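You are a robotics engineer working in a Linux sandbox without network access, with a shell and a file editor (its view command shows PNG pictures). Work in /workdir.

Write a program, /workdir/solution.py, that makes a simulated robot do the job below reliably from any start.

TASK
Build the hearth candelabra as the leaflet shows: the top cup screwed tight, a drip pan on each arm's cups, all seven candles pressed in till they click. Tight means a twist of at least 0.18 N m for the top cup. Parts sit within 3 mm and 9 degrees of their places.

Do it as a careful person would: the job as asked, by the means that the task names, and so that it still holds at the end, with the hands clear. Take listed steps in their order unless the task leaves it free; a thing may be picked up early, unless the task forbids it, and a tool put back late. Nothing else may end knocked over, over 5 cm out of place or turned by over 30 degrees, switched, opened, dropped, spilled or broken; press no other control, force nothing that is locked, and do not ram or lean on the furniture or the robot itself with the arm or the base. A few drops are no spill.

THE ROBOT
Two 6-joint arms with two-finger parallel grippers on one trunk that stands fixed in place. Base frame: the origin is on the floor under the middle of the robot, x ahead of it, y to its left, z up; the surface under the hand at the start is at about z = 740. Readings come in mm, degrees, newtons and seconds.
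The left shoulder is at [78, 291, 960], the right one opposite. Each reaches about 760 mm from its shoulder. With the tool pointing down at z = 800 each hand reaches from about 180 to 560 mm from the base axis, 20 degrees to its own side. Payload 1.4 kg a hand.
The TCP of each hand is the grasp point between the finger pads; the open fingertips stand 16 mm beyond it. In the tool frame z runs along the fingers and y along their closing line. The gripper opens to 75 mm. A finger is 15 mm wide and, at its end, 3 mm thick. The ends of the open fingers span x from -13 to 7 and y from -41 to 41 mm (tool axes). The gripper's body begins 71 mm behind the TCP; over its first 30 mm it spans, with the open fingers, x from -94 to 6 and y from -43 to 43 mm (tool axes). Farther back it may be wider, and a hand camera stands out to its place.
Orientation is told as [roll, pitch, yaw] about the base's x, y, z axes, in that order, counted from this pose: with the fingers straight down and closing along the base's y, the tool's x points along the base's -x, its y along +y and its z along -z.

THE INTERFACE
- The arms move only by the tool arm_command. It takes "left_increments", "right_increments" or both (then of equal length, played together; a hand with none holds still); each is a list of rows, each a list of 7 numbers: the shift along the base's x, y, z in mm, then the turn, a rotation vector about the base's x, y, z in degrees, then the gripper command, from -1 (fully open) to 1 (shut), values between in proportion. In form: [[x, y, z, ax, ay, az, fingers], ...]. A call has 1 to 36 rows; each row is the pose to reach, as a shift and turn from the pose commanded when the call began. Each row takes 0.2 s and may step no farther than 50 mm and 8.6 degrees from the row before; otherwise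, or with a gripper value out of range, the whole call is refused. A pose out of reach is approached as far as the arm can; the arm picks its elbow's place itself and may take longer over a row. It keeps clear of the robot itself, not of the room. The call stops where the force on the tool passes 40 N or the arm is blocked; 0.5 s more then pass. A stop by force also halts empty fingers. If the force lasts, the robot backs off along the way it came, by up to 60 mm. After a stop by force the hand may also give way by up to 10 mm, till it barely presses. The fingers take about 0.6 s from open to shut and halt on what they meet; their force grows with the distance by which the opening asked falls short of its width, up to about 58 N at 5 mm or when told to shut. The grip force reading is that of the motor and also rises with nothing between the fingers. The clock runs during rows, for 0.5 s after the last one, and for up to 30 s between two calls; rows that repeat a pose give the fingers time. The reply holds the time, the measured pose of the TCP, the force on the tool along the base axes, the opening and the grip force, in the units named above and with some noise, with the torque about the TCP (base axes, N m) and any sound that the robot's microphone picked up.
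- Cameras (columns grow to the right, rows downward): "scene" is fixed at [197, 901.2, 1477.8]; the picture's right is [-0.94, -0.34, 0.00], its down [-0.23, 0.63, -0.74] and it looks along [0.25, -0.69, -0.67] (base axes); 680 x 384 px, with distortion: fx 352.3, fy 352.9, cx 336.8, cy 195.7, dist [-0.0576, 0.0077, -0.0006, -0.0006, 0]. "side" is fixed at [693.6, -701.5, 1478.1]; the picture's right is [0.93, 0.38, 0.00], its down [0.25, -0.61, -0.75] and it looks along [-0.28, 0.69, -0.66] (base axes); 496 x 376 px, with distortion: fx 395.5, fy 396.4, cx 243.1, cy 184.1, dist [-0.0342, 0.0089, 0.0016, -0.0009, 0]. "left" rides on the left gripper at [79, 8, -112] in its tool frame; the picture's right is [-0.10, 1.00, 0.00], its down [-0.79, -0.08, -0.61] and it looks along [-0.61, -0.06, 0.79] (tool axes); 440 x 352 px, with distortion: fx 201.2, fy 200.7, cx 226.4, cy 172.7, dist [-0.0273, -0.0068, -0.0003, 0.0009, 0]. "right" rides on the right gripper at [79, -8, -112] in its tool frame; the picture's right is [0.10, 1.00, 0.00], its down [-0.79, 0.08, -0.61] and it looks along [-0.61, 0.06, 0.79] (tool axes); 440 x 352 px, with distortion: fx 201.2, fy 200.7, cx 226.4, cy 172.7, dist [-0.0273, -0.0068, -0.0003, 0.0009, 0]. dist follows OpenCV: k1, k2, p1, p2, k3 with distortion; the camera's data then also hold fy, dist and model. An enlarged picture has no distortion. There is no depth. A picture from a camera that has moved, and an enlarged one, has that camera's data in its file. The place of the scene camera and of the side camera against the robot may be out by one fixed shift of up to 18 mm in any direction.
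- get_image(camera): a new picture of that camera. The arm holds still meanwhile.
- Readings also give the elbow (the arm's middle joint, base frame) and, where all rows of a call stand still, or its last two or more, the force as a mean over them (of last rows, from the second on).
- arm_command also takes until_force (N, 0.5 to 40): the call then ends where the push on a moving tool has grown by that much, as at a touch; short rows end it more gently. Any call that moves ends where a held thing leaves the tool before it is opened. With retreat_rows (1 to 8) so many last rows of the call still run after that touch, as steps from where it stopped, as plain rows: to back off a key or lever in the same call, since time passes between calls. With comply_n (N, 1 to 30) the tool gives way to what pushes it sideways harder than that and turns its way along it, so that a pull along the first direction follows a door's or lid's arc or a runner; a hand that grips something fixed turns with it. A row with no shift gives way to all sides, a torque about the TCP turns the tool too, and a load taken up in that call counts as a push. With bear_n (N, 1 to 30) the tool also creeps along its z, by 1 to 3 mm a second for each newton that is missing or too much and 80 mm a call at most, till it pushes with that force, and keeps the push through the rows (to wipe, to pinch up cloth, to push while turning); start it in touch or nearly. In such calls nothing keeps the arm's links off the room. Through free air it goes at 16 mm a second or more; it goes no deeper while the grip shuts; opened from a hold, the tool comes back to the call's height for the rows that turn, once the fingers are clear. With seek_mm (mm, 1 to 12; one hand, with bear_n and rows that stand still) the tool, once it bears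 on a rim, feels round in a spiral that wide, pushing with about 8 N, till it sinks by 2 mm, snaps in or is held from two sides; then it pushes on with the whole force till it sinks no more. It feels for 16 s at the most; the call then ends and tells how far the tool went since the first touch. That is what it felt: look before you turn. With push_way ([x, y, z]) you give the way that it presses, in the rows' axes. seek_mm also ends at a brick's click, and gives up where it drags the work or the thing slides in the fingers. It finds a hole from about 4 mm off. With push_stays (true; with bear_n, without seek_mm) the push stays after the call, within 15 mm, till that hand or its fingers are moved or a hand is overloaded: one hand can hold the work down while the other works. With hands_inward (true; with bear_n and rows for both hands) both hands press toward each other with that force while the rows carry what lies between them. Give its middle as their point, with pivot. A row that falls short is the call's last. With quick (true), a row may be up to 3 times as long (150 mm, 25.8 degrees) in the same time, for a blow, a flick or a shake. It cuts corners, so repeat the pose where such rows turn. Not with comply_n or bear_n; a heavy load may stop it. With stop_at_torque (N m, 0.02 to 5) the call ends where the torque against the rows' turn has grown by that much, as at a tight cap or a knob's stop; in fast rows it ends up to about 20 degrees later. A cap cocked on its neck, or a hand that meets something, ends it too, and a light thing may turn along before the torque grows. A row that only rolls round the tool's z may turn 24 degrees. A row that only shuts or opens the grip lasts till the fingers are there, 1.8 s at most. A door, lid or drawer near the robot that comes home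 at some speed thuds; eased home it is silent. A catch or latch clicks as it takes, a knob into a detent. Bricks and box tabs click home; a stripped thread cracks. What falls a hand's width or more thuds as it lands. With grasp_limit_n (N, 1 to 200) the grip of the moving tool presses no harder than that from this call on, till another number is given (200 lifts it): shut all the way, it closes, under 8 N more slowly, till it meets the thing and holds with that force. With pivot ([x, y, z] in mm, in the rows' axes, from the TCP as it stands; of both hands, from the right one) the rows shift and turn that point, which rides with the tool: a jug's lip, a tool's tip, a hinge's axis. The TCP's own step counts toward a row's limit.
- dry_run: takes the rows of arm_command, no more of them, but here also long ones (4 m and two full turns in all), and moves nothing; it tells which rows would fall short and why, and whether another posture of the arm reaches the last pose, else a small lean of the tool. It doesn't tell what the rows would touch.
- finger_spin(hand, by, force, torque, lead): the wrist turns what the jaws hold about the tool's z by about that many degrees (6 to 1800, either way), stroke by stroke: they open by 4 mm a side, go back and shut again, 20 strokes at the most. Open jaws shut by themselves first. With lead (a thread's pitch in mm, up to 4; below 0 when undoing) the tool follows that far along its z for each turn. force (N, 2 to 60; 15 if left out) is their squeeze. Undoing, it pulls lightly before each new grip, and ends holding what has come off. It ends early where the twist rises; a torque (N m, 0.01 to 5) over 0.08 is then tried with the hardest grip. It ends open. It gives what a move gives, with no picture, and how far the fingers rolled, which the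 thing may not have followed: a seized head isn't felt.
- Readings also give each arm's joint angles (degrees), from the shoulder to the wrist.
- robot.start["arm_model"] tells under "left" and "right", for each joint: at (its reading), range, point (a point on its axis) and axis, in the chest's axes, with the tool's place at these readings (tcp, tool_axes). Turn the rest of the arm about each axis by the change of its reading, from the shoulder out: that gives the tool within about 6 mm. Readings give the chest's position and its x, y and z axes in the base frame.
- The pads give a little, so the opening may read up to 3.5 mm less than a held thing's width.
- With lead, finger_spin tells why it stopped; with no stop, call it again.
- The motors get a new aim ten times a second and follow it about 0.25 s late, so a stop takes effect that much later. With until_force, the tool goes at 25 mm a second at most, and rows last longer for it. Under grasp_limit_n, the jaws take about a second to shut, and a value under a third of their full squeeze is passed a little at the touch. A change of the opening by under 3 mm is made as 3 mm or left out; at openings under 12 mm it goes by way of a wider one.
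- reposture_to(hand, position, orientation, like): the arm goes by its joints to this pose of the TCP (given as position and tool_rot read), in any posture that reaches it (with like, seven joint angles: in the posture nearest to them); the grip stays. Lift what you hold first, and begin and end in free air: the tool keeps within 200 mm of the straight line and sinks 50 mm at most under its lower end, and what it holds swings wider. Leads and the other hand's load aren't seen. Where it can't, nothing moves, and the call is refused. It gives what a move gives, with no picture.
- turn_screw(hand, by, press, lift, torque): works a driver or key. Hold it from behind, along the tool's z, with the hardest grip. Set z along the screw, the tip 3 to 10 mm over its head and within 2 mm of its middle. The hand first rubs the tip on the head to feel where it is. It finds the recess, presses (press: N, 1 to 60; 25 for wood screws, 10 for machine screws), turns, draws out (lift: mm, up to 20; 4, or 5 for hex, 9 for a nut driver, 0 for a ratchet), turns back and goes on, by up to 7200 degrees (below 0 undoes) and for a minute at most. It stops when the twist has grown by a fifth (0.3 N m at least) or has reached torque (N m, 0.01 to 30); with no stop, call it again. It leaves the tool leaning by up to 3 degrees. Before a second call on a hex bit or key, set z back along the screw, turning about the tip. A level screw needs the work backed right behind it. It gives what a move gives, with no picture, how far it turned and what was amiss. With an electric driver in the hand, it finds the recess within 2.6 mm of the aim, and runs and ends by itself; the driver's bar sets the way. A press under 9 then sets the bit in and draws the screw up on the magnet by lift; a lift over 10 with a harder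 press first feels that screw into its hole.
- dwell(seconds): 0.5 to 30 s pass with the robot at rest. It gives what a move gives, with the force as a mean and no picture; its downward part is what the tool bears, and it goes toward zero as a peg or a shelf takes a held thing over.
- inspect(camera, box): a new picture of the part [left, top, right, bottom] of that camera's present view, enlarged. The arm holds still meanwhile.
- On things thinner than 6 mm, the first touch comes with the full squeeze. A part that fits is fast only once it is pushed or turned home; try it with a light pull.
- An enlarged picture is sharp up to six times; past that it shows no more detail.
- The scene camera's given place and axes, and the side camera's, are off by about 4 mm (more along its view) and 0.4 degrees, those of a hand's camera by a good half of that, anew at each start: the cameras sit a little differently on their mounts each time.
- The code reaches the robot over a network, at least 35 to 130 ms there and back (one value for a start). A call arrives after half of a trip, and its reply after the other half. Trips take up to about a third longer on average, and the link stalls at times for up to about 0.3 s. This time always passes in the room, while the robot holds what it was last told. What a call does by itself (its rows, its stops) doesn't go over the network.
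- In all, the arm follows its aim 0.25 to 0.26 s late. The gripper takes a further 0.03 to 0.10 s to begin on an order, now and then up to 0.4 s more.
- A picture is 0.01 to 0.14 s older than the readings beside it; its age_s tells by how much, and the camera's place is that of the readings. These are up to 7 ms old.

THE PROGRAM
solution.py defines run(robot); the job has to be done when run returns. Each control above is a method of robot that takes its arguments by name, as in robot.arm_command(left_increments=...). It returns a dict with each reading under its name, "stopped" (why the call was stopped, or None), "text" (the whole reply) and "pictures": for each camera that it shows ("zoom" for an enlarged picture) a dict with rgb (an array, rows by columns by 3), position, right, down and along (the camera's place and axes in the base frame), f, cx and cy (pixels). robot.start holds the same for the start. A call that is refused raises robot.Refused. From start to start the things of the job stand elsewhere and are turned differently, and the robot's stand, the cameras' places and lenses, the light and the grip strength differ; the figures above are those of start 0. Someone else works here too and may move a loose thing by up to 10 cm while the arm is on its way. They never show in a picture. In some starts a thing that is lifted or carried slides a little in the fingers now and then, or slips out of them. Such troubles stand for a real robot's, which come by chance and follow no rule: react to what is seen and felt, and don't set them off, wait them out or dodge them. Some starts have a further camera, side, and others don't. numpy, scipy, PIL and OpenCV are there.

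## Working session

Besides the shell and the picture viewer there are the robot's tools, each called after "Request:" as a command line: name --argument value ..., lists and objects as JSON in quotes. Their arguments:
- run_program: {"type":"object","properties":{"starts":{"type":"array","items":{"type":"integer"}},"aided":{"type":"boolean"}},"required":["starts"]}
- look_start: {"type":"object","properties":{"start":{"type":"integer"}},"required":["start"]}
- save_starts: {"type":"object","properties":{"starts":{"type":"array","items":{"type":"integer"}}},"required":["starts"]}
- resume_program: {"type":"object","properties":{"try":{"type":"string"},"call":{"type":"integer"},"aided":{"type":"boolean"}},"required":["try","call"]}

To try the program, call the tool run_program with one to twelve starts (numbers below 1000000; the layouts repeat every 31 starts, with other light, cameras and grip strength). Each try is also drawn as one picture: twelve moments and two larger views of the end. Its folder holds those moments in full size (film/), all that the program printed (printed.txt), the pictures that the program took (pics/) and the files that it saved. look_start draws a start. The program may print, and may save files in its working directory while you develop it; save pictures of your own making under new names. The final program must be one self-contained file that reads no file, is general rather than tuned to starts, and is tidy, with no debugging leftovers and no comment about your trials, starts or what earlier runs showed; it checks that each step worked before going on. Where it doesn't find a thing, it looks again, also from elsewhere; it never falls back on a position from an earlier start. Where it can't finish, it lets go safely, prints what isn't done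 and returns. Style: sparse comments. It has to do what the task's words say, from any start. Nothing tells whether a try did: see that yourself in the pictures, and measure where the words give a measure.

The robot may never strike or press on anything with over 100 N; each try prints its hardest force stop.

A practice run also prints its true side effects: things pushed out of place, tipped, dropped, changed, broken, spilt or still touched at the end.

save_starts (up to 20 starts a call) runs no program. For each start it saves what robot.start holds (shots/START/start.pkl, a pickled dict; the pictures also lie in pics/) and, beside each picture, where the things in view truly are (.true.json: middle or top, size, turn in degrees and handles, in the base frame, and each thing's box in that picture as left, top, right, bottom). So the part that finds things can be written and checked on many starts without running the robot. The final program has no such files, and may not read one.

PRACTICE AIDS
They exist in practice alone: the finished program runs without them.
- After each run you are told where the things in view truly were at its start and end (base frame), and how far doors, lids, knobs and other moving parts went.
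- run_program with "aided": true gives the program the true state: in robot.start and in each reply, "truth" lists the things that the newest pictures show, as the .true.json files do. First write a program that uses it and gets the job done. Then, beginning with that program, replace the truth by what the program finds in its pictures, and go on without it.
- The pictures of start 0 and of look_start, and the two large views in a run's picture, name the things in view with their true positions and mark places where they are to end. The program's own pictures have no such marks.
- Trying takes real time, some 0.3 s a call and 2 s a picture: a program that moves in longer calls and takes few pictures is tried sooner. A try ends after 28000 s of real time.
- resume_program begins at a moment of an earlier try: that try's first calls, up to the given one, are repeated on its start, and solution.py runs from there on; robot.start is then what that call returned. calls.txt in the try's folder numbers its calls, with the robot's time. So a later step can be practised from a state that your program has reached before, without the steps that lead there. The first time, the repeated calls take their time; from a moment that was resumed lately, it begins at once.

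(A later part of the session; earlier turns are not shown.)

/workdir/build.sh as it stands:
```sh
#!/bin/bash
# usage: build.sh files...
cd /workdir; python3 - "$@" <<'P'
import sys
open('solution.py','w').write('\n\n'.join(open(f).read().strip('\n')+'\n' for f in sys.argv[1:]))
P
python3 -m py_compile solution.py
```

```bash
cd /workdir && cat src/l_build.py
```

```text
# ---------------------------------------------------------------- putting parts together

THREAD_START, PITCH, CUP_GRIP, STROKE = 169.5, 1.25, 37.0, 113.0
# The torque reading includes the wrist's friction, so it is taken well past the twist that counts as tight.
TIGHT_READING = 0.48
# Shifts and turns with which a ring is tried where it catches on the rod's shoulder.
NUDGES = [np.zeros(6), vec(2.5, 0, 0, 0, 2, 3), vec(-1.2, 2.2, 0, 0, -2, -3), vec(-1.2, -2.2, 0, 0, 0, 0)]


def target_of(bench, seat):
    """A ring may drop the last bit down the rod; the top cup is set on the start of its thread."""
    holder = bench.of(seat.holder)[0]
    if seat.kind is CUP:
        return Target(holder, pose((0, 0, THREAD_START)) @ CUP.spins, ROD_TOP + 14)
    drops = vec(0, *(drop for drop in (15, 30, 45) if seat.holder is FOOT and seat.z + drop < 140))
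    places = raised(place_of(seat), drops)[:, None] @ seat.kind.spins
    return Target(holder, places, seat.mouth + 14, drops[:, None] / 15, push=22.0 * (seat.kind is CANDLE))


def marker_of(bench, holder):
    """The long arm shows where the foot is, once it sits on the rod."""
    return next((t for t in bench.of(ARMS[0]) if t.home), holder.root)


def look_at_seat(bench, hand, seat, widely=False):
    holder = bench.of(seat.holder)[0]
    around = None if seat.holder is FOOT else vec(seat.x, 0, seat.mouth)
    return (bench.measure(hand, holder, unsettled(holder) if widely else None, around)
            or seat.kind in ARMS[1:] and bench.measure(hand, marker_of(bench, holder)))


def aim(bench, hand, seat, hover):
    """Brings the held thing to a pose over its holder, by looking at both; False if one of them has moved too far."""
    thing, holder, held = hand.held, bench.of(seat.holder)[0], hand.held.T
    bench.belief.doubt(holder, vec(0.3, 0.3, 0.15, 0.15, 0.15, 0.8), 1.0)
    if seat.kind in ARMS:
        # An arm right over the rod hides it.
        hand.slide(shifted(hand.pose, 30 * hand.pose[:3, 1] + 5 * UP))
    for attempt in range(7):
        if not look_at_held(bench, hand):
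            raise Trouble(f"the {seat.name} isn't seen in the fingers")
        if np.linalg.norm(twist_to(held, np.zeros(3), thing.T)[3:]) > 5:
            return False
        if not look_at_seat(bench, hand, seat, attempt == 0) and (attempt == 0 or seat.kind not in ARMS):
            find_foot(bench, hand)
            return False
        if seat.kind is CANDLE and attempt == 0:
            check_pan(bench, hand, seat)
        error = twist_to(holder.pose @ hover, np.zeros(3), thing.pose)
        say("  aim", error, np.sqrt(bench.belief.spread(against(thing, holder, thing.pose[:3, 3])).diagonal()))
        aside, askew = np.linalg.norm(error[:2]), np.linalg.norm(error[3:])
        if attempt and aside < seat.tolerance * (1 + attempt / 8) and askew < 1.5:
            break
        if aside > 10:
            hand.slide(holder.pose @ raised(hover, 8) @ inv(thing.T))
        hand.settle(holder.pose @ hover @ inv(thing.T), seat.tolerance, 1 + (attempt > 1))
    return True


def check_pan(bench, hand, seat):
    """Looks whether a cup still has its pan, before the candle goes in."""
    for pan in bench.of(PAN):
        if pan.seat and (pan.seat.holder, pan.seat.x) == (seat.holder, seat.x):
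            if not bench.measure(hand, pan, {pan: PERCHED}) or pan.T[2, 3] > pan.seat.z + 3:
                pan.home = False
                raise Trouble(f"the {pan.seat.name} has left its place")


def find_foot(bench, hand):
    """Looks widely for the foot, or for the long arm on it; a bare foot that has been moved is to be placed anew."""
    foot = bench.of(FOOT)[0]
    before, marker, bare = foot.pose, marker_of(bench, foot), not any(t.seat for t in bench.things)
    hand.slide(raised(hand.pose, 50))
    if not any(bench.measure(viewer, marker, {foot: MOVED}) for viewer in viewpoints(bench, hand, marker)):
        if bare:
            bench.forget(foot)
        raise Trouble("the foot isn't where it was")
    if bare and apart(foot.pose, before) > 15:
        foot.home = False
        raise Trouble("the foot has moved")


def descend(bench, hand, seat, place):
    """Slides the held thing down to its place, in stages; False if it meets something on the way."""
    thing, holder = hand.held, bench.of(seat.holder)[0]

    def local():
        return inv(holder.pose) @ thing.pose

    def lower(z, step, nudge=np.zeros(6), centre=False):
        z = max(z, place[2, 3] - (5 if seat.kind is CUP else 2))
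        T = holder.pose @ at_height(place, z) @ pose(nudge[:3], turn(nudge[3:])) @ inv(thing.T)
        hand.slide(T, step)
        if seat.kind is PAN and z > place[2, 3] and local()[2, 3] > z + 7:
            # A pan that is pressed hard on the cup's rim swings in the fingers.
            hand.settle(raised(T, local()[2, 3] - z - 3), 2, 1, 1.0)
            hand.slide(T, step)
        elif local()[2, 3] > max(z + 5, place[2, 3] + 3) or centre and np.linalg.norm(local()[:2, 3]) > 1.2:
            hand.settle(T, 2, 1)
        say("  stage", z, local()[:3, 3])
        return local()[2, 3] < z + 7

    if seat.kind is SLEEVE or seat.kind in ARMS:
        for nudge in NUDGES:
            if not lower(ROD_TOP - 10, 1.5, nudge, not nudge.any()):
                return False
            if lower(ROD_TOP - 31, 3.5, nudge):
                for z in np.arange(ROD_TOP - 61, place[2, 3] - 30, -30):
                    if not lower(z, 3.5, nudge):
                        # A ring that jams further down is eased back, so that it can fall the rest of the way.
                        lower(local()[2, 3] + 8, 1.5, centre=True)
                        break
                return True
        return False
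    if not lower(seat.mouth - 10, 1.5) or seat.kind is not CUP and not lower(0, 3.5):
        return False
    if seat.kind is CUP:
        bench.belief.doubt(hand.play, 2 * PLAY, 1.0)
        look_at_seat(bench, hand, seat)
        say("  cup", local()[2, 3])
    return local()[2, 3] < place[2, 3] + (2.3 if seat.kind is CUP else 5)


def insert(bench, hand, seat):
    target, thing = target_of(bench, seat), hand.held
    for _ in range(4):
        place = carry(bench, hand, target)
        hover = at_height(place, seat.mouth + (9 if seat.kind is PAN else 6))
        if aim(bench, hand, seat, hover) and descend(bench, hand, seat, place):
            return place
        hand.slide(raised(hand.pose, max(target.hover + 6 - (inv(target.frame) @ thing.pose)[2, 3], 0)), 4)
        look_at_held(bench, hand)
    raise Trouble(f"the {seat.name} doesn't go on")


def press(hand, T):
    """Pushes the held candle down at a tool pose, harder and harder, till it clicks."""
    q = hand.joints(T)
    for force in range(6, 29, 2):
        if "snap" in hand.heard:
            break
        hand.send([q + k * SHAKE for k in swings(0.6, 0.4, 2)] + [q] * 2, push=force)
        say("  push", force, hand.reply[hand.side + "_contact_force"], twist_to(T, np.zeros(3), hand.pose))
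    hand.send([q] * 2)


def roll_to(hand, foot, z, angle, step, **options):
    """Rolls the upright tool round the rod to an angle from the arm's plane; False where the torque stops it."""
    out = bearing(foot.pose[:3, 3] - shoulder(hand.side))
    now = wrap(bearing(-hand.pose[:3, 0]) - out)
    angles = np.linspace(now, angle, int(abs(angle - now) / step) + 2)[1:]
    return hand.follow(hand.joints(tool_pose(apply(foot.pose, (0, 0, z)), out + angles, 0)), **options)


def stroke(hand, foot, z, start, **options):
    """Grips the cup lightly at one angle and turns it to the opposite one; False where the torque stops that."""
    roll_to(hand, foot, z, start, 14)
    hand.fingers(0, grasp_limit_n=20)
    free = hand.width > 20 and roll_to(hand, foot, z - np.sign(start), -start, 12, **options)
    say("  stroke", free, z, hand.width, hand.reply[hand.side + "_wrist_torque"], hand.reply[hand.side + "_contact_force"])
    hand.fingers(54)
    return free


def tighten(hand, foot, z):
    """Turns the cup on by small steps with the hardest grip; False if it still turns freely."""
    roll_to(hand, foot, z, 40, 14)
    hand.resync()
    hand.reach(pose(apply(foot.pose, (0, 0, z)), hand.pose[:3, :3]), 1.5)
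    hand.fingers(0, grasp_limit_n=200)
    T, twist = hand.pose, 0.0
    for angle in np.arange(3, 46, 1.5):
        hand.send([hand.joints(pose(T[:3, 3], about("z", -angle) @ T[:3, :3]))] * 2)
        twist = hand.reply[hand.side + "_wrist_torque"][2]
        say("  twist", angle, twist, twist_to(T, np.zeros(3), hand.pose)[5])
        if twist > TIGHT_READING:
            break
    hand.send([hand.q] * 2)
    hand.fingers(54)
    return twist > TIGHT_READING


def screw_on(bench, cup):
    """Runs the cup down its thread, stroke by stroke with a light grip, and tightens it."""
    foot = cup.parent
    hand = bench.hands[spans(foot.middle).argmin()]

    def grip_height():
        bench.belief.doubt(cup, SEATED * [0.3, 0.3, 4, 0.3, 0.3, 0], 1.0)
        if not (look_at_seat(bench, hand, cup.seat) and bench.measure(hand, cup, {cup: PERCHED})):
            hand.slide(raised(hand.pose, 20))
            confirm(bench, hand, cup)
        say("  cup height", cup.T[:3, 3], cup.T[2, 2])
        return cup.T[2, 3] + CUP_GRIP

    bench.park(bench.other(hand))
    hand.opening = 54.0
    over = tool_pose(apply(cup.pose, (0, 0, CUP_GRIP)), bearing(foot.middle - shoulder(hand.side)) + 105, 0)
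    bench.travel(hand, raised(over, 30))
    z = grip_height()
    hand.reach(pose(apply(foot.pose, (0, 0, z)), over[:3, :3]), 1.5)
    z = grip_height()
    for _ in range(20):
        free = stroke(hand, foot, z, STROKE, stop_at_torque=0.12)
        z = max(z - PITCH * 2 * STROKE / 360, cup.seat.z + CUP_GRIP) if free else grip_height()
        if not free and z > cup.seat.z + CUP_GRIP + 3:
            stroke(hand, foot, z, -STROKE)
        elif not free and tighten(hand, foot, z):
            bench.attach(cup, foot.pose @ place_of(cup.seat), foot, SEATED * [1, 1, 6, 1, 1, 1])
            hand.slide(raised(hand.pose, 30))
            cup.home = confirm(bench, hand, cup)
            break
    if not cup.home:
        raise Trouble("the top cup doesn't get tight")


def look_on_holder(bench, hand, thing, least):
    """Looks for a part where it is thought to be, then at all heights at which it may stick on its holder."""
    before, seat, loose = thing.T, thing.seat, {thing: PERCHED}
    if bench.measure(hand, thing, loose, least=0.62):
        return True

    def support(T):
        thing.T = T
        return bench.sight(hand, thing, thing.kind.solids, thing.kind.skin, loose)[0] + 0.06 * (T is before)
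    thing.T = max([before, *(at_height(before, z) for z in np.arange(seat.z, seat.mouth, 20))], key=support)
    if bench.measure(hand, thing, loose, least=least):
        return True
    thing.T = before
    return False


def is_on_holder(bench, hand, thing, least=0.45):
    """Looks for a part on its holder, also from elsewhere; it is forgotten if it isn't there."""
    seen = any(look_on_holder(bench, viewer, thing, least) for viewer in viewpoints(bench, hand, thing))
    if seen and thing.T[2, 3] > thing.seat.z - 8:
        return True
    bench.forget(thing)
    return False


def confirm(bench, hand, thing):
    """Looks whether a part that was let go sits in its place."""
    if not is_on_holder(bench, hand, thing):
        raise Trouble(f"the {thing.seat.name} isn't on the candelabra")
    off = thing.T[:3, 3] - place_of(thing.seat)[:3, 3]
    say("  seated", thing.seat.name, off, thing.T[2, 2])
    return np.linalg.norm(off) < 3 and thing.T[2, 2] > math.cos(math.radians(7))


def part_at(bench, seat):
    """The part that is known to be at a seat, or one that is missed on the table and turns out to be there."""
    thing = next((t for t in bench.things if t.seat is seat), None)
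    if thing or seat.kind not in bench.missing():
        return thing
    holder = bench.of(seat.holder)[0]
    thing = bench.add(seat.kind, holder.pose @ place_of(seat), holder, SEATED)
    thing.seat = seat
    return thing if is_on_holder(bench, bench.latest, thing, 0.6) else None


def release(bench, hand, seat, place):
    """Lets the held part go at its seat and lifts the hand. A candle has to have clicked; the cup is still loose."""
    thing, holder = hand.held, bench.of(seat.holder)[0]
    thing.seat, thing.home = seat, seat.kind is CANDLE and "snap" in hand.heard
    rise = seat.mouth + 14 - (inv(holder.pose) @ thing.pose)[2, 3]
    let_go(bench, hand, holder.pose @ at_height(place, THREAD_START if seat.kind is CUP else seat.z), holder, SEATED)
    hand.slide(raised(hand.pose, max(rise, hover_over(thing, hand.pose))))
    if thing.home:
        bench.measure(hand, thing)
    elif confirm(bench, hand, thing) and seat.kind not in (CUP, CANDLE):
        thing.home = True
    elif seat.kind is not CUP:
        raise Trouble(f"the {seat.name} isn't home")


def choose(bench, seat):
    """The part that is best brought to a seat and the plan for it; where none can be, something is shifted first."""
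    target, ghosts = target_of(bench, seat), ghosts_at(bench.of(FOOT)[0].pose)

    def is_handy(thing):
        plan = bench.plan(thing, target)
        return plan is not None and plan.merit > (-1.5 - len(thing.tries) if seat.kind is CUP else -np.inf)

    for _ in range(8):
        parts = [t for t in bench.of(seat.kind) if t.seat is None]
        plans = [(bench.plan(t, target), t) for t in parts]
        best = max(((plan, t) for plan, t in plans if plan), key=lambda item: item[0].merit, default=None)
        if best and is_handy(best[1]):
            return best
        stops = ((t, next_stop(bench, t, functools.partial(is_handy, t), ghosts)) for t in parts)
        thing, stop = next(((t, stop) for t, stop in stops if stop), (None, None))
        if stop:
            move(bench, thing, stop)
        elif best:
            return best
        elif not any(t.kind is PAN and drag(bench, t, ghosts) or clear_way(bench, t, ghosts) for t in parts):
            break
    for thing in parts + loose_parts(bench):
        bench.forget(thing)
    raise Trouble(f"no {seat.kind.name} can be brought to its place")


def nearest_place(target, thing):
    return min(target.places, key=lambda T: np.linalg.norm(twist_to(target.frame @ T, np.zeros(3), thing.pose)))


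def fit_part(bench, seat):
    """Brings a part to its seat, or takes hold of the one that is there but isn't home, and puts it home."""
    target, thing = target_of(bench, seat), part_at(bench, seat)
    if thing is None:
        plan, thing = choose(bench, seat)
        say("FIT", seat.name, thing.middle, plan.hand.side, plan.merit, plan.grasp.cost)
        pick(bench, thing, plan)
        place = insert(bench, plan.hand, seat)
    elif seat.kind is CUP:
        return screw_on(bench, thing)
    elif confirm(bench, bench.latest, thing) and seat.kind is not CANDLE:
        thing.home = True
        return
    else:
        plan = bench.plan(thing, target)
        say("REFIT", seat.name, thing.T[:3, 3])
        if plan is None:
            raise Trouble(f"the {seat.name} isn't home and can't be reached")
        grip(bench, thing, plan)
        place = nearest_place(target, thing)
        if seat.holder is not FOOT:
            plan.hand.settle(target.frame @ place @ inv(thing.T), 2, 1)
        elif not (look_at_held(bench, plan.hand) and descend(bench, plan.hand, seat, place)):
            raise Trouble(f"the {seat.name} sticks on the rod")
    if seat.kind is CANDLE:
        press(plan.hand, target.frame @ place @ inv(thing.T))
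    release(bench, plan.hand, seat, place)


# ---------------------------------------------------------------- the job

MOST_STEPS, MOST_FAILURES = 100, 12


def undone(bench):
    return [seat for seat in SEATS if not any(t.seat is seat and t.home for t in bench.things)]


def put_aside(bench, hand):
    thing = hand.held
    thing.seat = None
    look_at_held(bench, hand)
    ghosts = [g for foot in bench.of(FOOT) if foot.home for g in ghosts_at(foot.pose)]
    stops = (stop for tilt in thing.kind.tilts for _, stop in stops_for(bench, thing, ghosts, tilt))
    for stop in itertools.chain(stops, [] if thing.origin is None else [table_target(thing.kind, thing.origin)]):
        if bench.puts(hand, stop, inv(thing.T), hand.held_width, bench.space()).max() > -np.inf:
            return set_down(bench, hand, stop)
    raise Trouble(f"there is no place for the {thing.kind.name}")


def free_hand(bench, hand):
    """Gets a hand empty and clear; a part that is in its seat, or may have fallen into it, is left there."""
    thing, seat = hand.held, [*undone(bench), SEATS[-1]][0]
    if thing and thing.kind is seat.kind and bench.of(FOOT):
        target = target_of(bench, seat)
        place, local = nearest_place(target, thing), inv(target.frame) @ thing.pose
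        if np.linalg.norm((local - place)[:2, 3]) < 8 and (hand.dropped or local[2, 3] < seat.mouth - 3):
            return release(bench, hand, seat, place)
    if hand.dropped:
        bench.forget(thing)
        hand.held = None
    if bench.space().clearance(hand.spheres(hand.q, hand.width)) < 15 or hand.held:
        if not hand.held:
            hand.fingers(max(hand.opening, hand.held_width + FINGER_ROOM))
        bench.withdraw(hand)
    if hand.held:
        put_aside(bench, hand)


def next_step(bench, failures):
    if bench.table_edges is None:
        for hand in bench.hands:
            bench.calibrate(hand)
        survey(bench, bench.hands)
    elif failures:
        look_back(bench, bench.latest)
        survey(bench, [bench.latest, bench.other(bench.latest)])
    if FOOT in bench.missing() or RACK in bench.missing():
        raise Trouble("the foot or the rack isn't found")
    foot = bench.of(FOOT)[0]
    if not foot.home:
        return place_foot(bench)
    if 0 < failures < 4:
        make_room(bench, ghosts_at(foot.pose))
    fit_part(bench, undone(bench)[0])


def work(bench):
    """Takes one step after another; after a failure it frees the hands, looks again and goes on from what it sees."""
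    failures, trouble = 0, None
    for _ in range(MOST_STEPS):
        if not undone(bench) or failures == MOST_FAILURES:
            break
        try:
            for hand in bench.hands if failures else ():
                free_hand(bench, hand)
            if undone(bench):
                next_step(bench, failures)
            failures = 0
            snap(bench)
        except Exception as error:
            failures, trouble = failures + 1, error
            say("TROUBLE", error, "" if isinstance(error, Trouble) else "BUG " + traceback.format_exc()[-700:])
            bench.loosen()
    for tidy, hand in itertools.product([free_hand, Bench.park] if failures else [Bench.park], bench.hands):
            tidy(bench, hand)
    if undone(bench):
        print(f"Stopped: {trouble}. Not done: {', '.join(seat.name for seat in undone(bench))}.")
    else:
        print("The candelabra is built.")


def run(robot):
    work(Bench(robot))
```

```bash
cd /workdir && cat src/h_bench.py && cat tmp/fake.py
```

```text
# ---------------------------------------------------------------- what is on the table, and how to get at it

# Doubts about a pose: three shifts and three turns, in the axes of what it rests on.
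ON_TABLE = vec(10, 10, 0.15, 0.1, 0.1, 5)
IN_HAND = vec(2, 0.5, 2, 1.5, 3, 1.5)
SEATED = vec(0.5, 0.5, 0.5, 1.2, 1.2, 2)
SHIFTED = vec(12, 12, 0, 0, 0, 10)
JOLTED = vec(12, 12, 4, 8, 8, 10)
MOVED = vec(40, 40, 0, 0, 0, 15)
SLID = vec(7, 0.5, 7, 4, 10, 4)
SWUNG = vec(1.5, 0.5, 1.5, 1, 28, 1)
PERCHED = vec(1, 1, 15, 3, 3, 4)

Plan = collections.namedtuple("Plan", "merit hand grasp spin take")


class Target:
    """Poses, on a holder or on the table, where a thing may be let go; it comes down from the height `hover`."""

    def __init__(self, holder, places, hover, costs=0.0, push=0.0):
        self.holder, self.hover, self.push = holder, hover, push
        self.costs = np.broadcast_to(costs, places.shape[:-2]).ravel()
        self.places = places.reshape(-1, 4, 4)

    @property
    def frame(self):
        return self.holder.pose if self.holder else np.eye(4)


def at_height(T, z):
    return raised(T, z - T[2, 3])


def hover_over(thing, T):
    """How far above a grasp the fingertips are clear of the thing."""
    return np.maximum(apply(thing.pose, thing.kind.skin)[:, 2].max() - T[..., 2, 3] + 24, 40)


def lacking(hand, poses, opening):
    """How far tool poses have to be raised for the fingertips to clear the table."""
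    tips = apply(poses, gripper_spheres(hand.side, round(opening))[:12, :3])
    return np.maximum(TABLE + 2.5 - tips[..., 2].min(-1), 0)


def resting(kind, T):
    """The pose in which a part comes to rest on the table when it is let go at T."""
    axis = T[:3, 2]
    level = UP * np.sign(axis[2]) if abs(axis[2]) > 0.7 or 90 not in kind.tilts else unit(axis * [1, 1, 0])
    T = displaced(T, kind.middle, np.r_[0, 0, 0, rotvec_of(align(axis, level))])
    return raised(T, TABLE - apply(T, kind.skin)[:, 2].min())


def against(frame, other, point):
    """How the errors of each block move a point of one frame against another frame."""
    return frame.errors(point) + [(block, -J) for block, J in other.errors(point)]


class Bench:
    """Both hands and what is known of the things on the table."""

    def __init__(self, robot):
        self.belief = Belief()
        self.hands = [Hand(robot, self.belief, side) for side in SIDE]
        self.things, self.lost, self.walls, self.table_edges = [], [], [], None

    def add(self, kind, T, parent=None, sigma=ON_TABLE):
        thing = Thing(kind)
        self.attach(thing, T, parent, sigma)
        thing.tries = next((t.tries for t in self.lost[::-1] if t.kind is kind and apart(t.pose, T) < 30), [])
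        self.things.append(thing)
        return thing

    def attach(self, thing, T, parent=None, sigma=ON_TABLE):
        thing.T, thing.parent = T if parent is None else inv(parent.pose) @ T, parent
        self.belief.doubt(thing, sigma)

    def forget(self, thing):
        self.things = [t for t in self.things if t is not thing and t.root is not thing]
        self.lost += [thing] * bool(thing.tries and thing.parent is None)

    def of(self, kind):
        return [t for t in self.things if t.kind is kind]

    def missing(self):
        return {kind for kind, count in INVENTORY.items() if len(self.of(kind)) < count}

    @property
    def latest(self):
        """The hand that moved last."""
        return max(self.hands, key=lambda hand: hand.reply["t"])

    def other(self, hand):
        return self.hands[hand is self.hands[0]]

    def space(self, without=(), other=None, ghosts=()):
        extra = list(self.walls)
        if other:
            balls = other.spheres(other.q, other.width)
            balls = np.r_[balls[balls[:, 3] > 20], [[*apply(other.pose, (-35, 0, -35)), 68]]]
            extra += [(pose(b[:3]), vec(0, 0, b[3]), b[3]) for b in balls]
        return Space([t for t in self.things if t.parent not in self.hands and t not in without] + list(ghosts), extra)

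    def on_table(self, points, margin):
        return (np.asarray(points)[..., :2] @ self.table_edges[:, :2].T + self.table_edges[:, 2]).max() < -margin

    # -- seeing

    def blockers(self, hand, pic, thing=None):
        near = [t for t in self.things if t is not thing and pic.sees(apply(t.pose, t.kind.skin), -20).any()]
        return [(gripper_solids(round(hand.width)), hand.pose)] + [(t.kind.solids, t.pose) for t in near]

    def believe(self, pic, terms, T, pivot, fit):
        ray = apply(T, pivot) - pic.eye
        floor = np.diag(vec(0.1, 0.1, 0.1, 0.25, 0.25, 0.25) ** 2)
        floor[:3, :3] += np.outer(ray, ray) * max(0.003, 0.9 / fit.count) ** 2
        information = np.linalg.solve(np.eye(6) + fit.information @ floor, fit.information)
        return self.belief.update(terms, twist_to(T, pivot, fit.T), information, gate=45)

    def sight(self, hand, thing, solids, skin, loose):
        """Fits a thing to a close picture of a piece of its skin; gives the support and a call that accepts the fit."""
        T, pivot = thing.pose, (skin.min(0) + skin.max(0)) / 2
        terms = against(thing, hand.camera, apply(T, pivot))
        spread = self.belief.spread(terms) + sum(J * loose.get(block, 0) ** 2 @ J.T for block, J in terms)
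        pic = hand.zoom(apply(T, skin), 3 + 2 * deviation(spread))
        if pic is None:
            return 0.0, None
        fit = locate(pic, solids, T, pivot, spread, self.blockers(hand, pic, thing) + [PLATE], thing.kind.round)
        return fit.support, functools.partial(self.believe, pic, terms, T, pivot, fit)

    def measure(self, hand, thing, loose=None, around=None, least=0.45):
        """Looks closely at a thing, or at the piece of it round a point of its own; False if it isn't there.

        After a poor or surprising fit it looks again, with the doubts of `loose` about blocks that may have moved."""
        model = thing.kind.core if thing is hand.held else thing.kind
        skin = model.skin if around is None else model.skin[np.linalg.norm(model.skin - around, axis=1) < 45]
        support, accept = self.sight(hand, thing, model.solids, skin, {})
        clear = support > 0.62
        if clear and accept():
            return True
        if accept and loose:
            better, accept_better = self.sight(hand, thing, model.solids, skin, loose)
            if clear or better > max(support, least) + 0.06:
                for block, sigma in loose.items():
                    self.belief.doubt(block, sigma, 1.0)
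                return accept_better() if better > support - 0.1 else accept()
        return support > least and accept()

    def loosen(self):
        """Adds some doubt to all that is known, so that a wrong fit can be outweighed."""
        for hand in self.hands:
            self.belief.doubt(hand.offsets, 0.3, 1.0)
            self.belief.doubt(hand.base, vec(2, 2, 2, 0.1, 0.1, 0.1), 1.0)
        for thing in self.things:
            if thing.parent is None:
                self.belief.doubt(thing, vec(3, 3, 0, 0, 0, 1), 1.0)

    def calibrate(self, hand):
        """Finds the camera's place on the gripper from the outline of the open fingers."""
        T, pivot = hand.pose, vec(0, 0, 0)
        terms = against(hand, hand.camera, T[:3, 3])
        for margin in (4, 8, 12):
            pic = hand.zoom(apply(T, [(6, -42, 16), (6, 42, 16), (6, -50, -25), (6, 50, -25)]), margin)
            fit = locate(pic, gripper_solids(75), T, pivot, self.belief.spread(terms))
            if fit.support > 0.5 and self.believe(pic, terms, T, pivot, fit):
                break

    # -- moving

    def is_free(self, hand, T, margin):
        q, space = hand.joints(T), self.space(other=self.other(hand))
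        return joint_margin(q) > 1 and space.clearance(hand.spheres(q, 75, hand.load)) > margin

    def withdraw(self, hand):
        """Moves a hand a little way straight up, or aside where there is more room that way."""
        space, start = self.space(other=self.other(hand)), hand.pose
        ways = [UP, -start[:3, 2]] + [unit(heading(a) + rise * UP) for a in range(0, 360, 30) for rise in (0.1, 1, 3)]

        def merit(way):
            path = np.array(hand.line(shifted(start, 40 * way), 5))
            gaps = space.clearance(hand.spheres(path, hand.width, hand.load))
            return min(gaps.min(), 3) + min(gaps[-1], 20) / 10 + len(path) / 3 + 2 * (way is UP) + way[2]
        hand.slide(shifted(start, 40 * max(ways, key=merit)))

    def travel(self, hand, T, margin=25.0):
        goal = hand.joints(T)
        if joint_margin(goal) < 0:
            raise Trouble("a pose is out of reach")
        for room in (margin, margin / 2):
            nodes = route(hand, goal, self.space(other=self.other(hand)), room)
            if nodes is not None:
                break
        else:
            raise Trouble("there is no free way")
        path = []
        for a, b in zip(nodes, nodes[1:]):
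            steps = between(a, b, 30)
            path += [(a + steps[0]) / 2] + steps[:-1] + [b + (a - b) / len(steps) * k for k in (0.5, 0.15, 0)]
        hand.bias *= 0.5
        hand.follow(path)
        hand.resync()

    def park(self, hand):
        T = tool_pose((250, 520 * SIDE[hand.side], TABLE + 250), 35 * SIDE[hand.side], 15)
        if apart(hand.pose, T) > 40:
            self.travel(hand, T)

    # -- planning

    def merits(self, hand, poses, rises, opening, space):
        """How good each tool pose is to come down to from so far above; zero at best."""
        q = hand.joints(raised(poses[:, None], np.reshape(rises, (-1, 1)) * [0, 0.5, 1]))
        margin, merits = joint_margin(q).min(1), np.full(len(poses), -np.inf)
        k = np.flatnonzero(margin > 3)
        if len(k):
            gap = space.clearance(hand.spheres(q[k], opening)).min(1)
            merit = np.minimum(margin[k] / 12, 1) + 2 * np.sqrt(np.clip(gap / 10, 0, 1)) - 3
            # A stretched elbow doesn't settle well.
            merit -= np.maximum(55 - q[k, 0, 2], 0) / 50 + np.abs(q[k, 0, 4:]) @ [0.003, 0.001]
            merits[k] = np.where(gap > 2.5, merit, -np.inf)
        return merits

    def takes(self, hand, thing, grasp, space):
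        """The tool's poses for a grasp at each spin of the part, kept clear of the table, and their merits."""
        opening, skin = grasp.width + grasp.room, apply(thing.pose, thing.kind.skin)
        poses = thing.pose @ thing.kind.spins @ grasp.skew @ grasp.pose
        lacks = lacking(hand, poses, opening)
        poses, rises = raised(poses, lacks), hover_over(thing, poses)
        merits = self.merits(hand, poses, rises, opening, space) - thing.failures_with(hand, poses)
        merits -= 2 * hidden((raised(poses, rises) @ hand.camera.T)[:, :3, 3], skin[skin[:, 0].argmin()], *PLATE)
        return poses, np.where(lacks < 5, merits, -np.inf)

    def puts(self, hand, target, grip, width, space):
        poses = target.frame @ target.places @ grip
        lacks, rises = lacking(hand, poses, width + FINGER_ROOM), target.hover - target.places[:, 2, 3]
        merits = self.merits(hand, raised(poses, lacks), rises, width + FINGER_ROOM, space) - target.costs
        merits = np.where(lacks < 7, merits - lacks / 4, -np.inf)
        k = np.flatnonzero(merits > -np.inf)
        if target.push and len(k):
            q = hand.joints(poses[k])
            q += hand.droop(q, target.push)
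            room = np.minimum(Space([]).clearance(hand.spheres(q, width)), 4 * joint_margin(q))
            merits[k] -= np.clip(2 - room / 10, 0, 3)
        return merits

    def plan(self, thing, target=None, ghosts=(), without=(), slack=0.3):
        """The best way to take a thing, so that it can be let down at the target if there is one; or None."""
        best = Plan(-np.inf, None, None, None, None)
        here, there = self.space(without, ghosts=ghosts), self.space([thing, *without], ghosts=ghosts)
        for grasp, hand in itertools.product(thing.kind.grasps, self.hands):
            if best.hand and best.merit > -grasp.cost - slack:
                break
            poses, merits = self.takes(hand, thing, grasp, here)
            k = merits.argmax()
            merit, spin = merits[k] - grasp.cost, thing.kind.spins[k] @ grasp.skew
            if target and merit > best.merit:
                merit += self.puts(hand, target, inv(thing.pose @ spin) @ poses[k], grasp.width, there).max()
            if merit > best.merit:
                best = Plan(merit, hand, grasp, spin, poses[k])
        return best if best.hand else None
"""A crude offline robot: kinematics only, with perfect sight, to catch plain errors before a real run."""
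import pickle,sys,numpy as np,os,traceback
from scipy.spatial.transform import Rotation
os.makedirs('/tmp/fake',exist_ok=True); os.chdir('/tmp/fake')
g={'__name__':'sol'}; exec(compile(open('/workdir/solution.py').read(),'solution.py','exec'),g)
g['Bench'].measure=lambda *a,**k:True
g['Bench'].calibrate=lambda *a,**k:True
g['FRICTION']*=0; g['SHAKE']*=0; g['BIAS_LIMIT']*=0; g['SAG']*=0; g['STIFFNESS']*=1e6
_grip=g['grip']
def grip(b,thing,plan): R.w=plan.grasp.width; return _grip(b,thing,plan)
g['grip']=grip
g['scan']=lambda *a:[]
_st=g['stroke']
def stroke(hand,foot,z,start,**k):
    R.w=27; r=_st(hand,foot,z,start,**k); R.bench.of(g['CUP'])[0].T[2,3]=162; return r
g['stroke']=stroke
_un=g['unsnap']
def unsnap(p):
    b=_un(p)
    for h in b.hands: R.me.T[h.side]=h.command.copy(); h.bias*=0
    R.me.start.update(R.me.reply())
    return b
g['unsnap']=unsnap
class R:
    w=0
    class Refused(Exception): pass
    def __init__(s,n):
        R.me=s; s.start=pickle.load(open(f'/workdir/shots/{n}/start.pkl','rb')); s.start['truth']=[]; s.state={k:v for k,v in s.start.items() if k!='pictures'}; s.T={h:g['reading'](s.start,h) for h in g['SIDE']}
    def reply(s):
        for h,T in s.T.items():
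            s.state[h+'_position']=list(T[:3,3]); s.state[h+'_tool_rot']=list(Rotation.from_matrix(T[:3,:3]@g['TOOL_DOWN']).as_euler('xyz',degrees=True))
        return dict(s.state,stopped=None,text='')
    def arm_command(s,**k):
        for h in s.T:
            if h+'_increments' in k:
                r=k[h+'_increments'][-1]; s.T[h]=g['pose'](s.T[h][:3,3]+r[:3],g['turn'](r[3:6])@s.T[h][:3,:3]); s.state[h+'_gripper_width']=(1-r[6])*37.5 or R.w-1
        return dict(s.reply(),heard='snap',stopped='torque' if 'stop_at_torque' in k else None,text='' if all(g['joint_margin'](g['joints_for'](h,T))>-1.5 for h,T in s.T.items()) else 'out of reach',left_wrist_torque=[0,0,1],right_wrist_torque=[0,0,1])
    def reposture_to(s,**k): return s.reply()
    dwell=finger_spin=reposture_to
    def get_image(s,camera): return {'pictures':{camera:s.start['pictures'][camera]}}
    def inspect(s,camera,box): return {'pictures':{'zoom':s.start['pictures'][camera]}}
if __name__=='__main__': g['run'](R(int(sys.argv[1]) if len(sys.argv)>1 else 0))
```

```bash
cd /workdir && export OMP_NUM_THREADS=1 OPENBLAS_NUM_THREADS=1 && ./build.sh src/*.py exp/dev_base.py && time python3 tmp/rehearse.py 31 35
```

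```text
31 The candelabra is built. [320.  20.] 60 moves 5 ['top cup'] [(-1.64, 'sleeve 1', '0.44'), (-1.55, 'long arm', '0.26')]  12s
32 The candelabra is built. [410. 160.] 0 moves 4 ['top cup'] [(-2.04, 'candle in the top cup', '1.78'), (-2.04, 'candle on the short arm', '1.78')]  13s
33 The candelabra is built. [350.  80.] 90 moves 5 ['top cup'] [(-1.72, 'candle on the short arm', '1.36'), (-1.61, 'sleeve 1', '0.44')]  12s
34 The candelabra is built. [335. 180.] 60 moves 3 ['top cup', 'top cup'] [(-1.63, 'candle in the top cup', '1.36'), (-1.63, 'candle on the short arm', '1.36')]  11s
real	0m24.825s
user	0m47.983s
sys	0m0.540s
```

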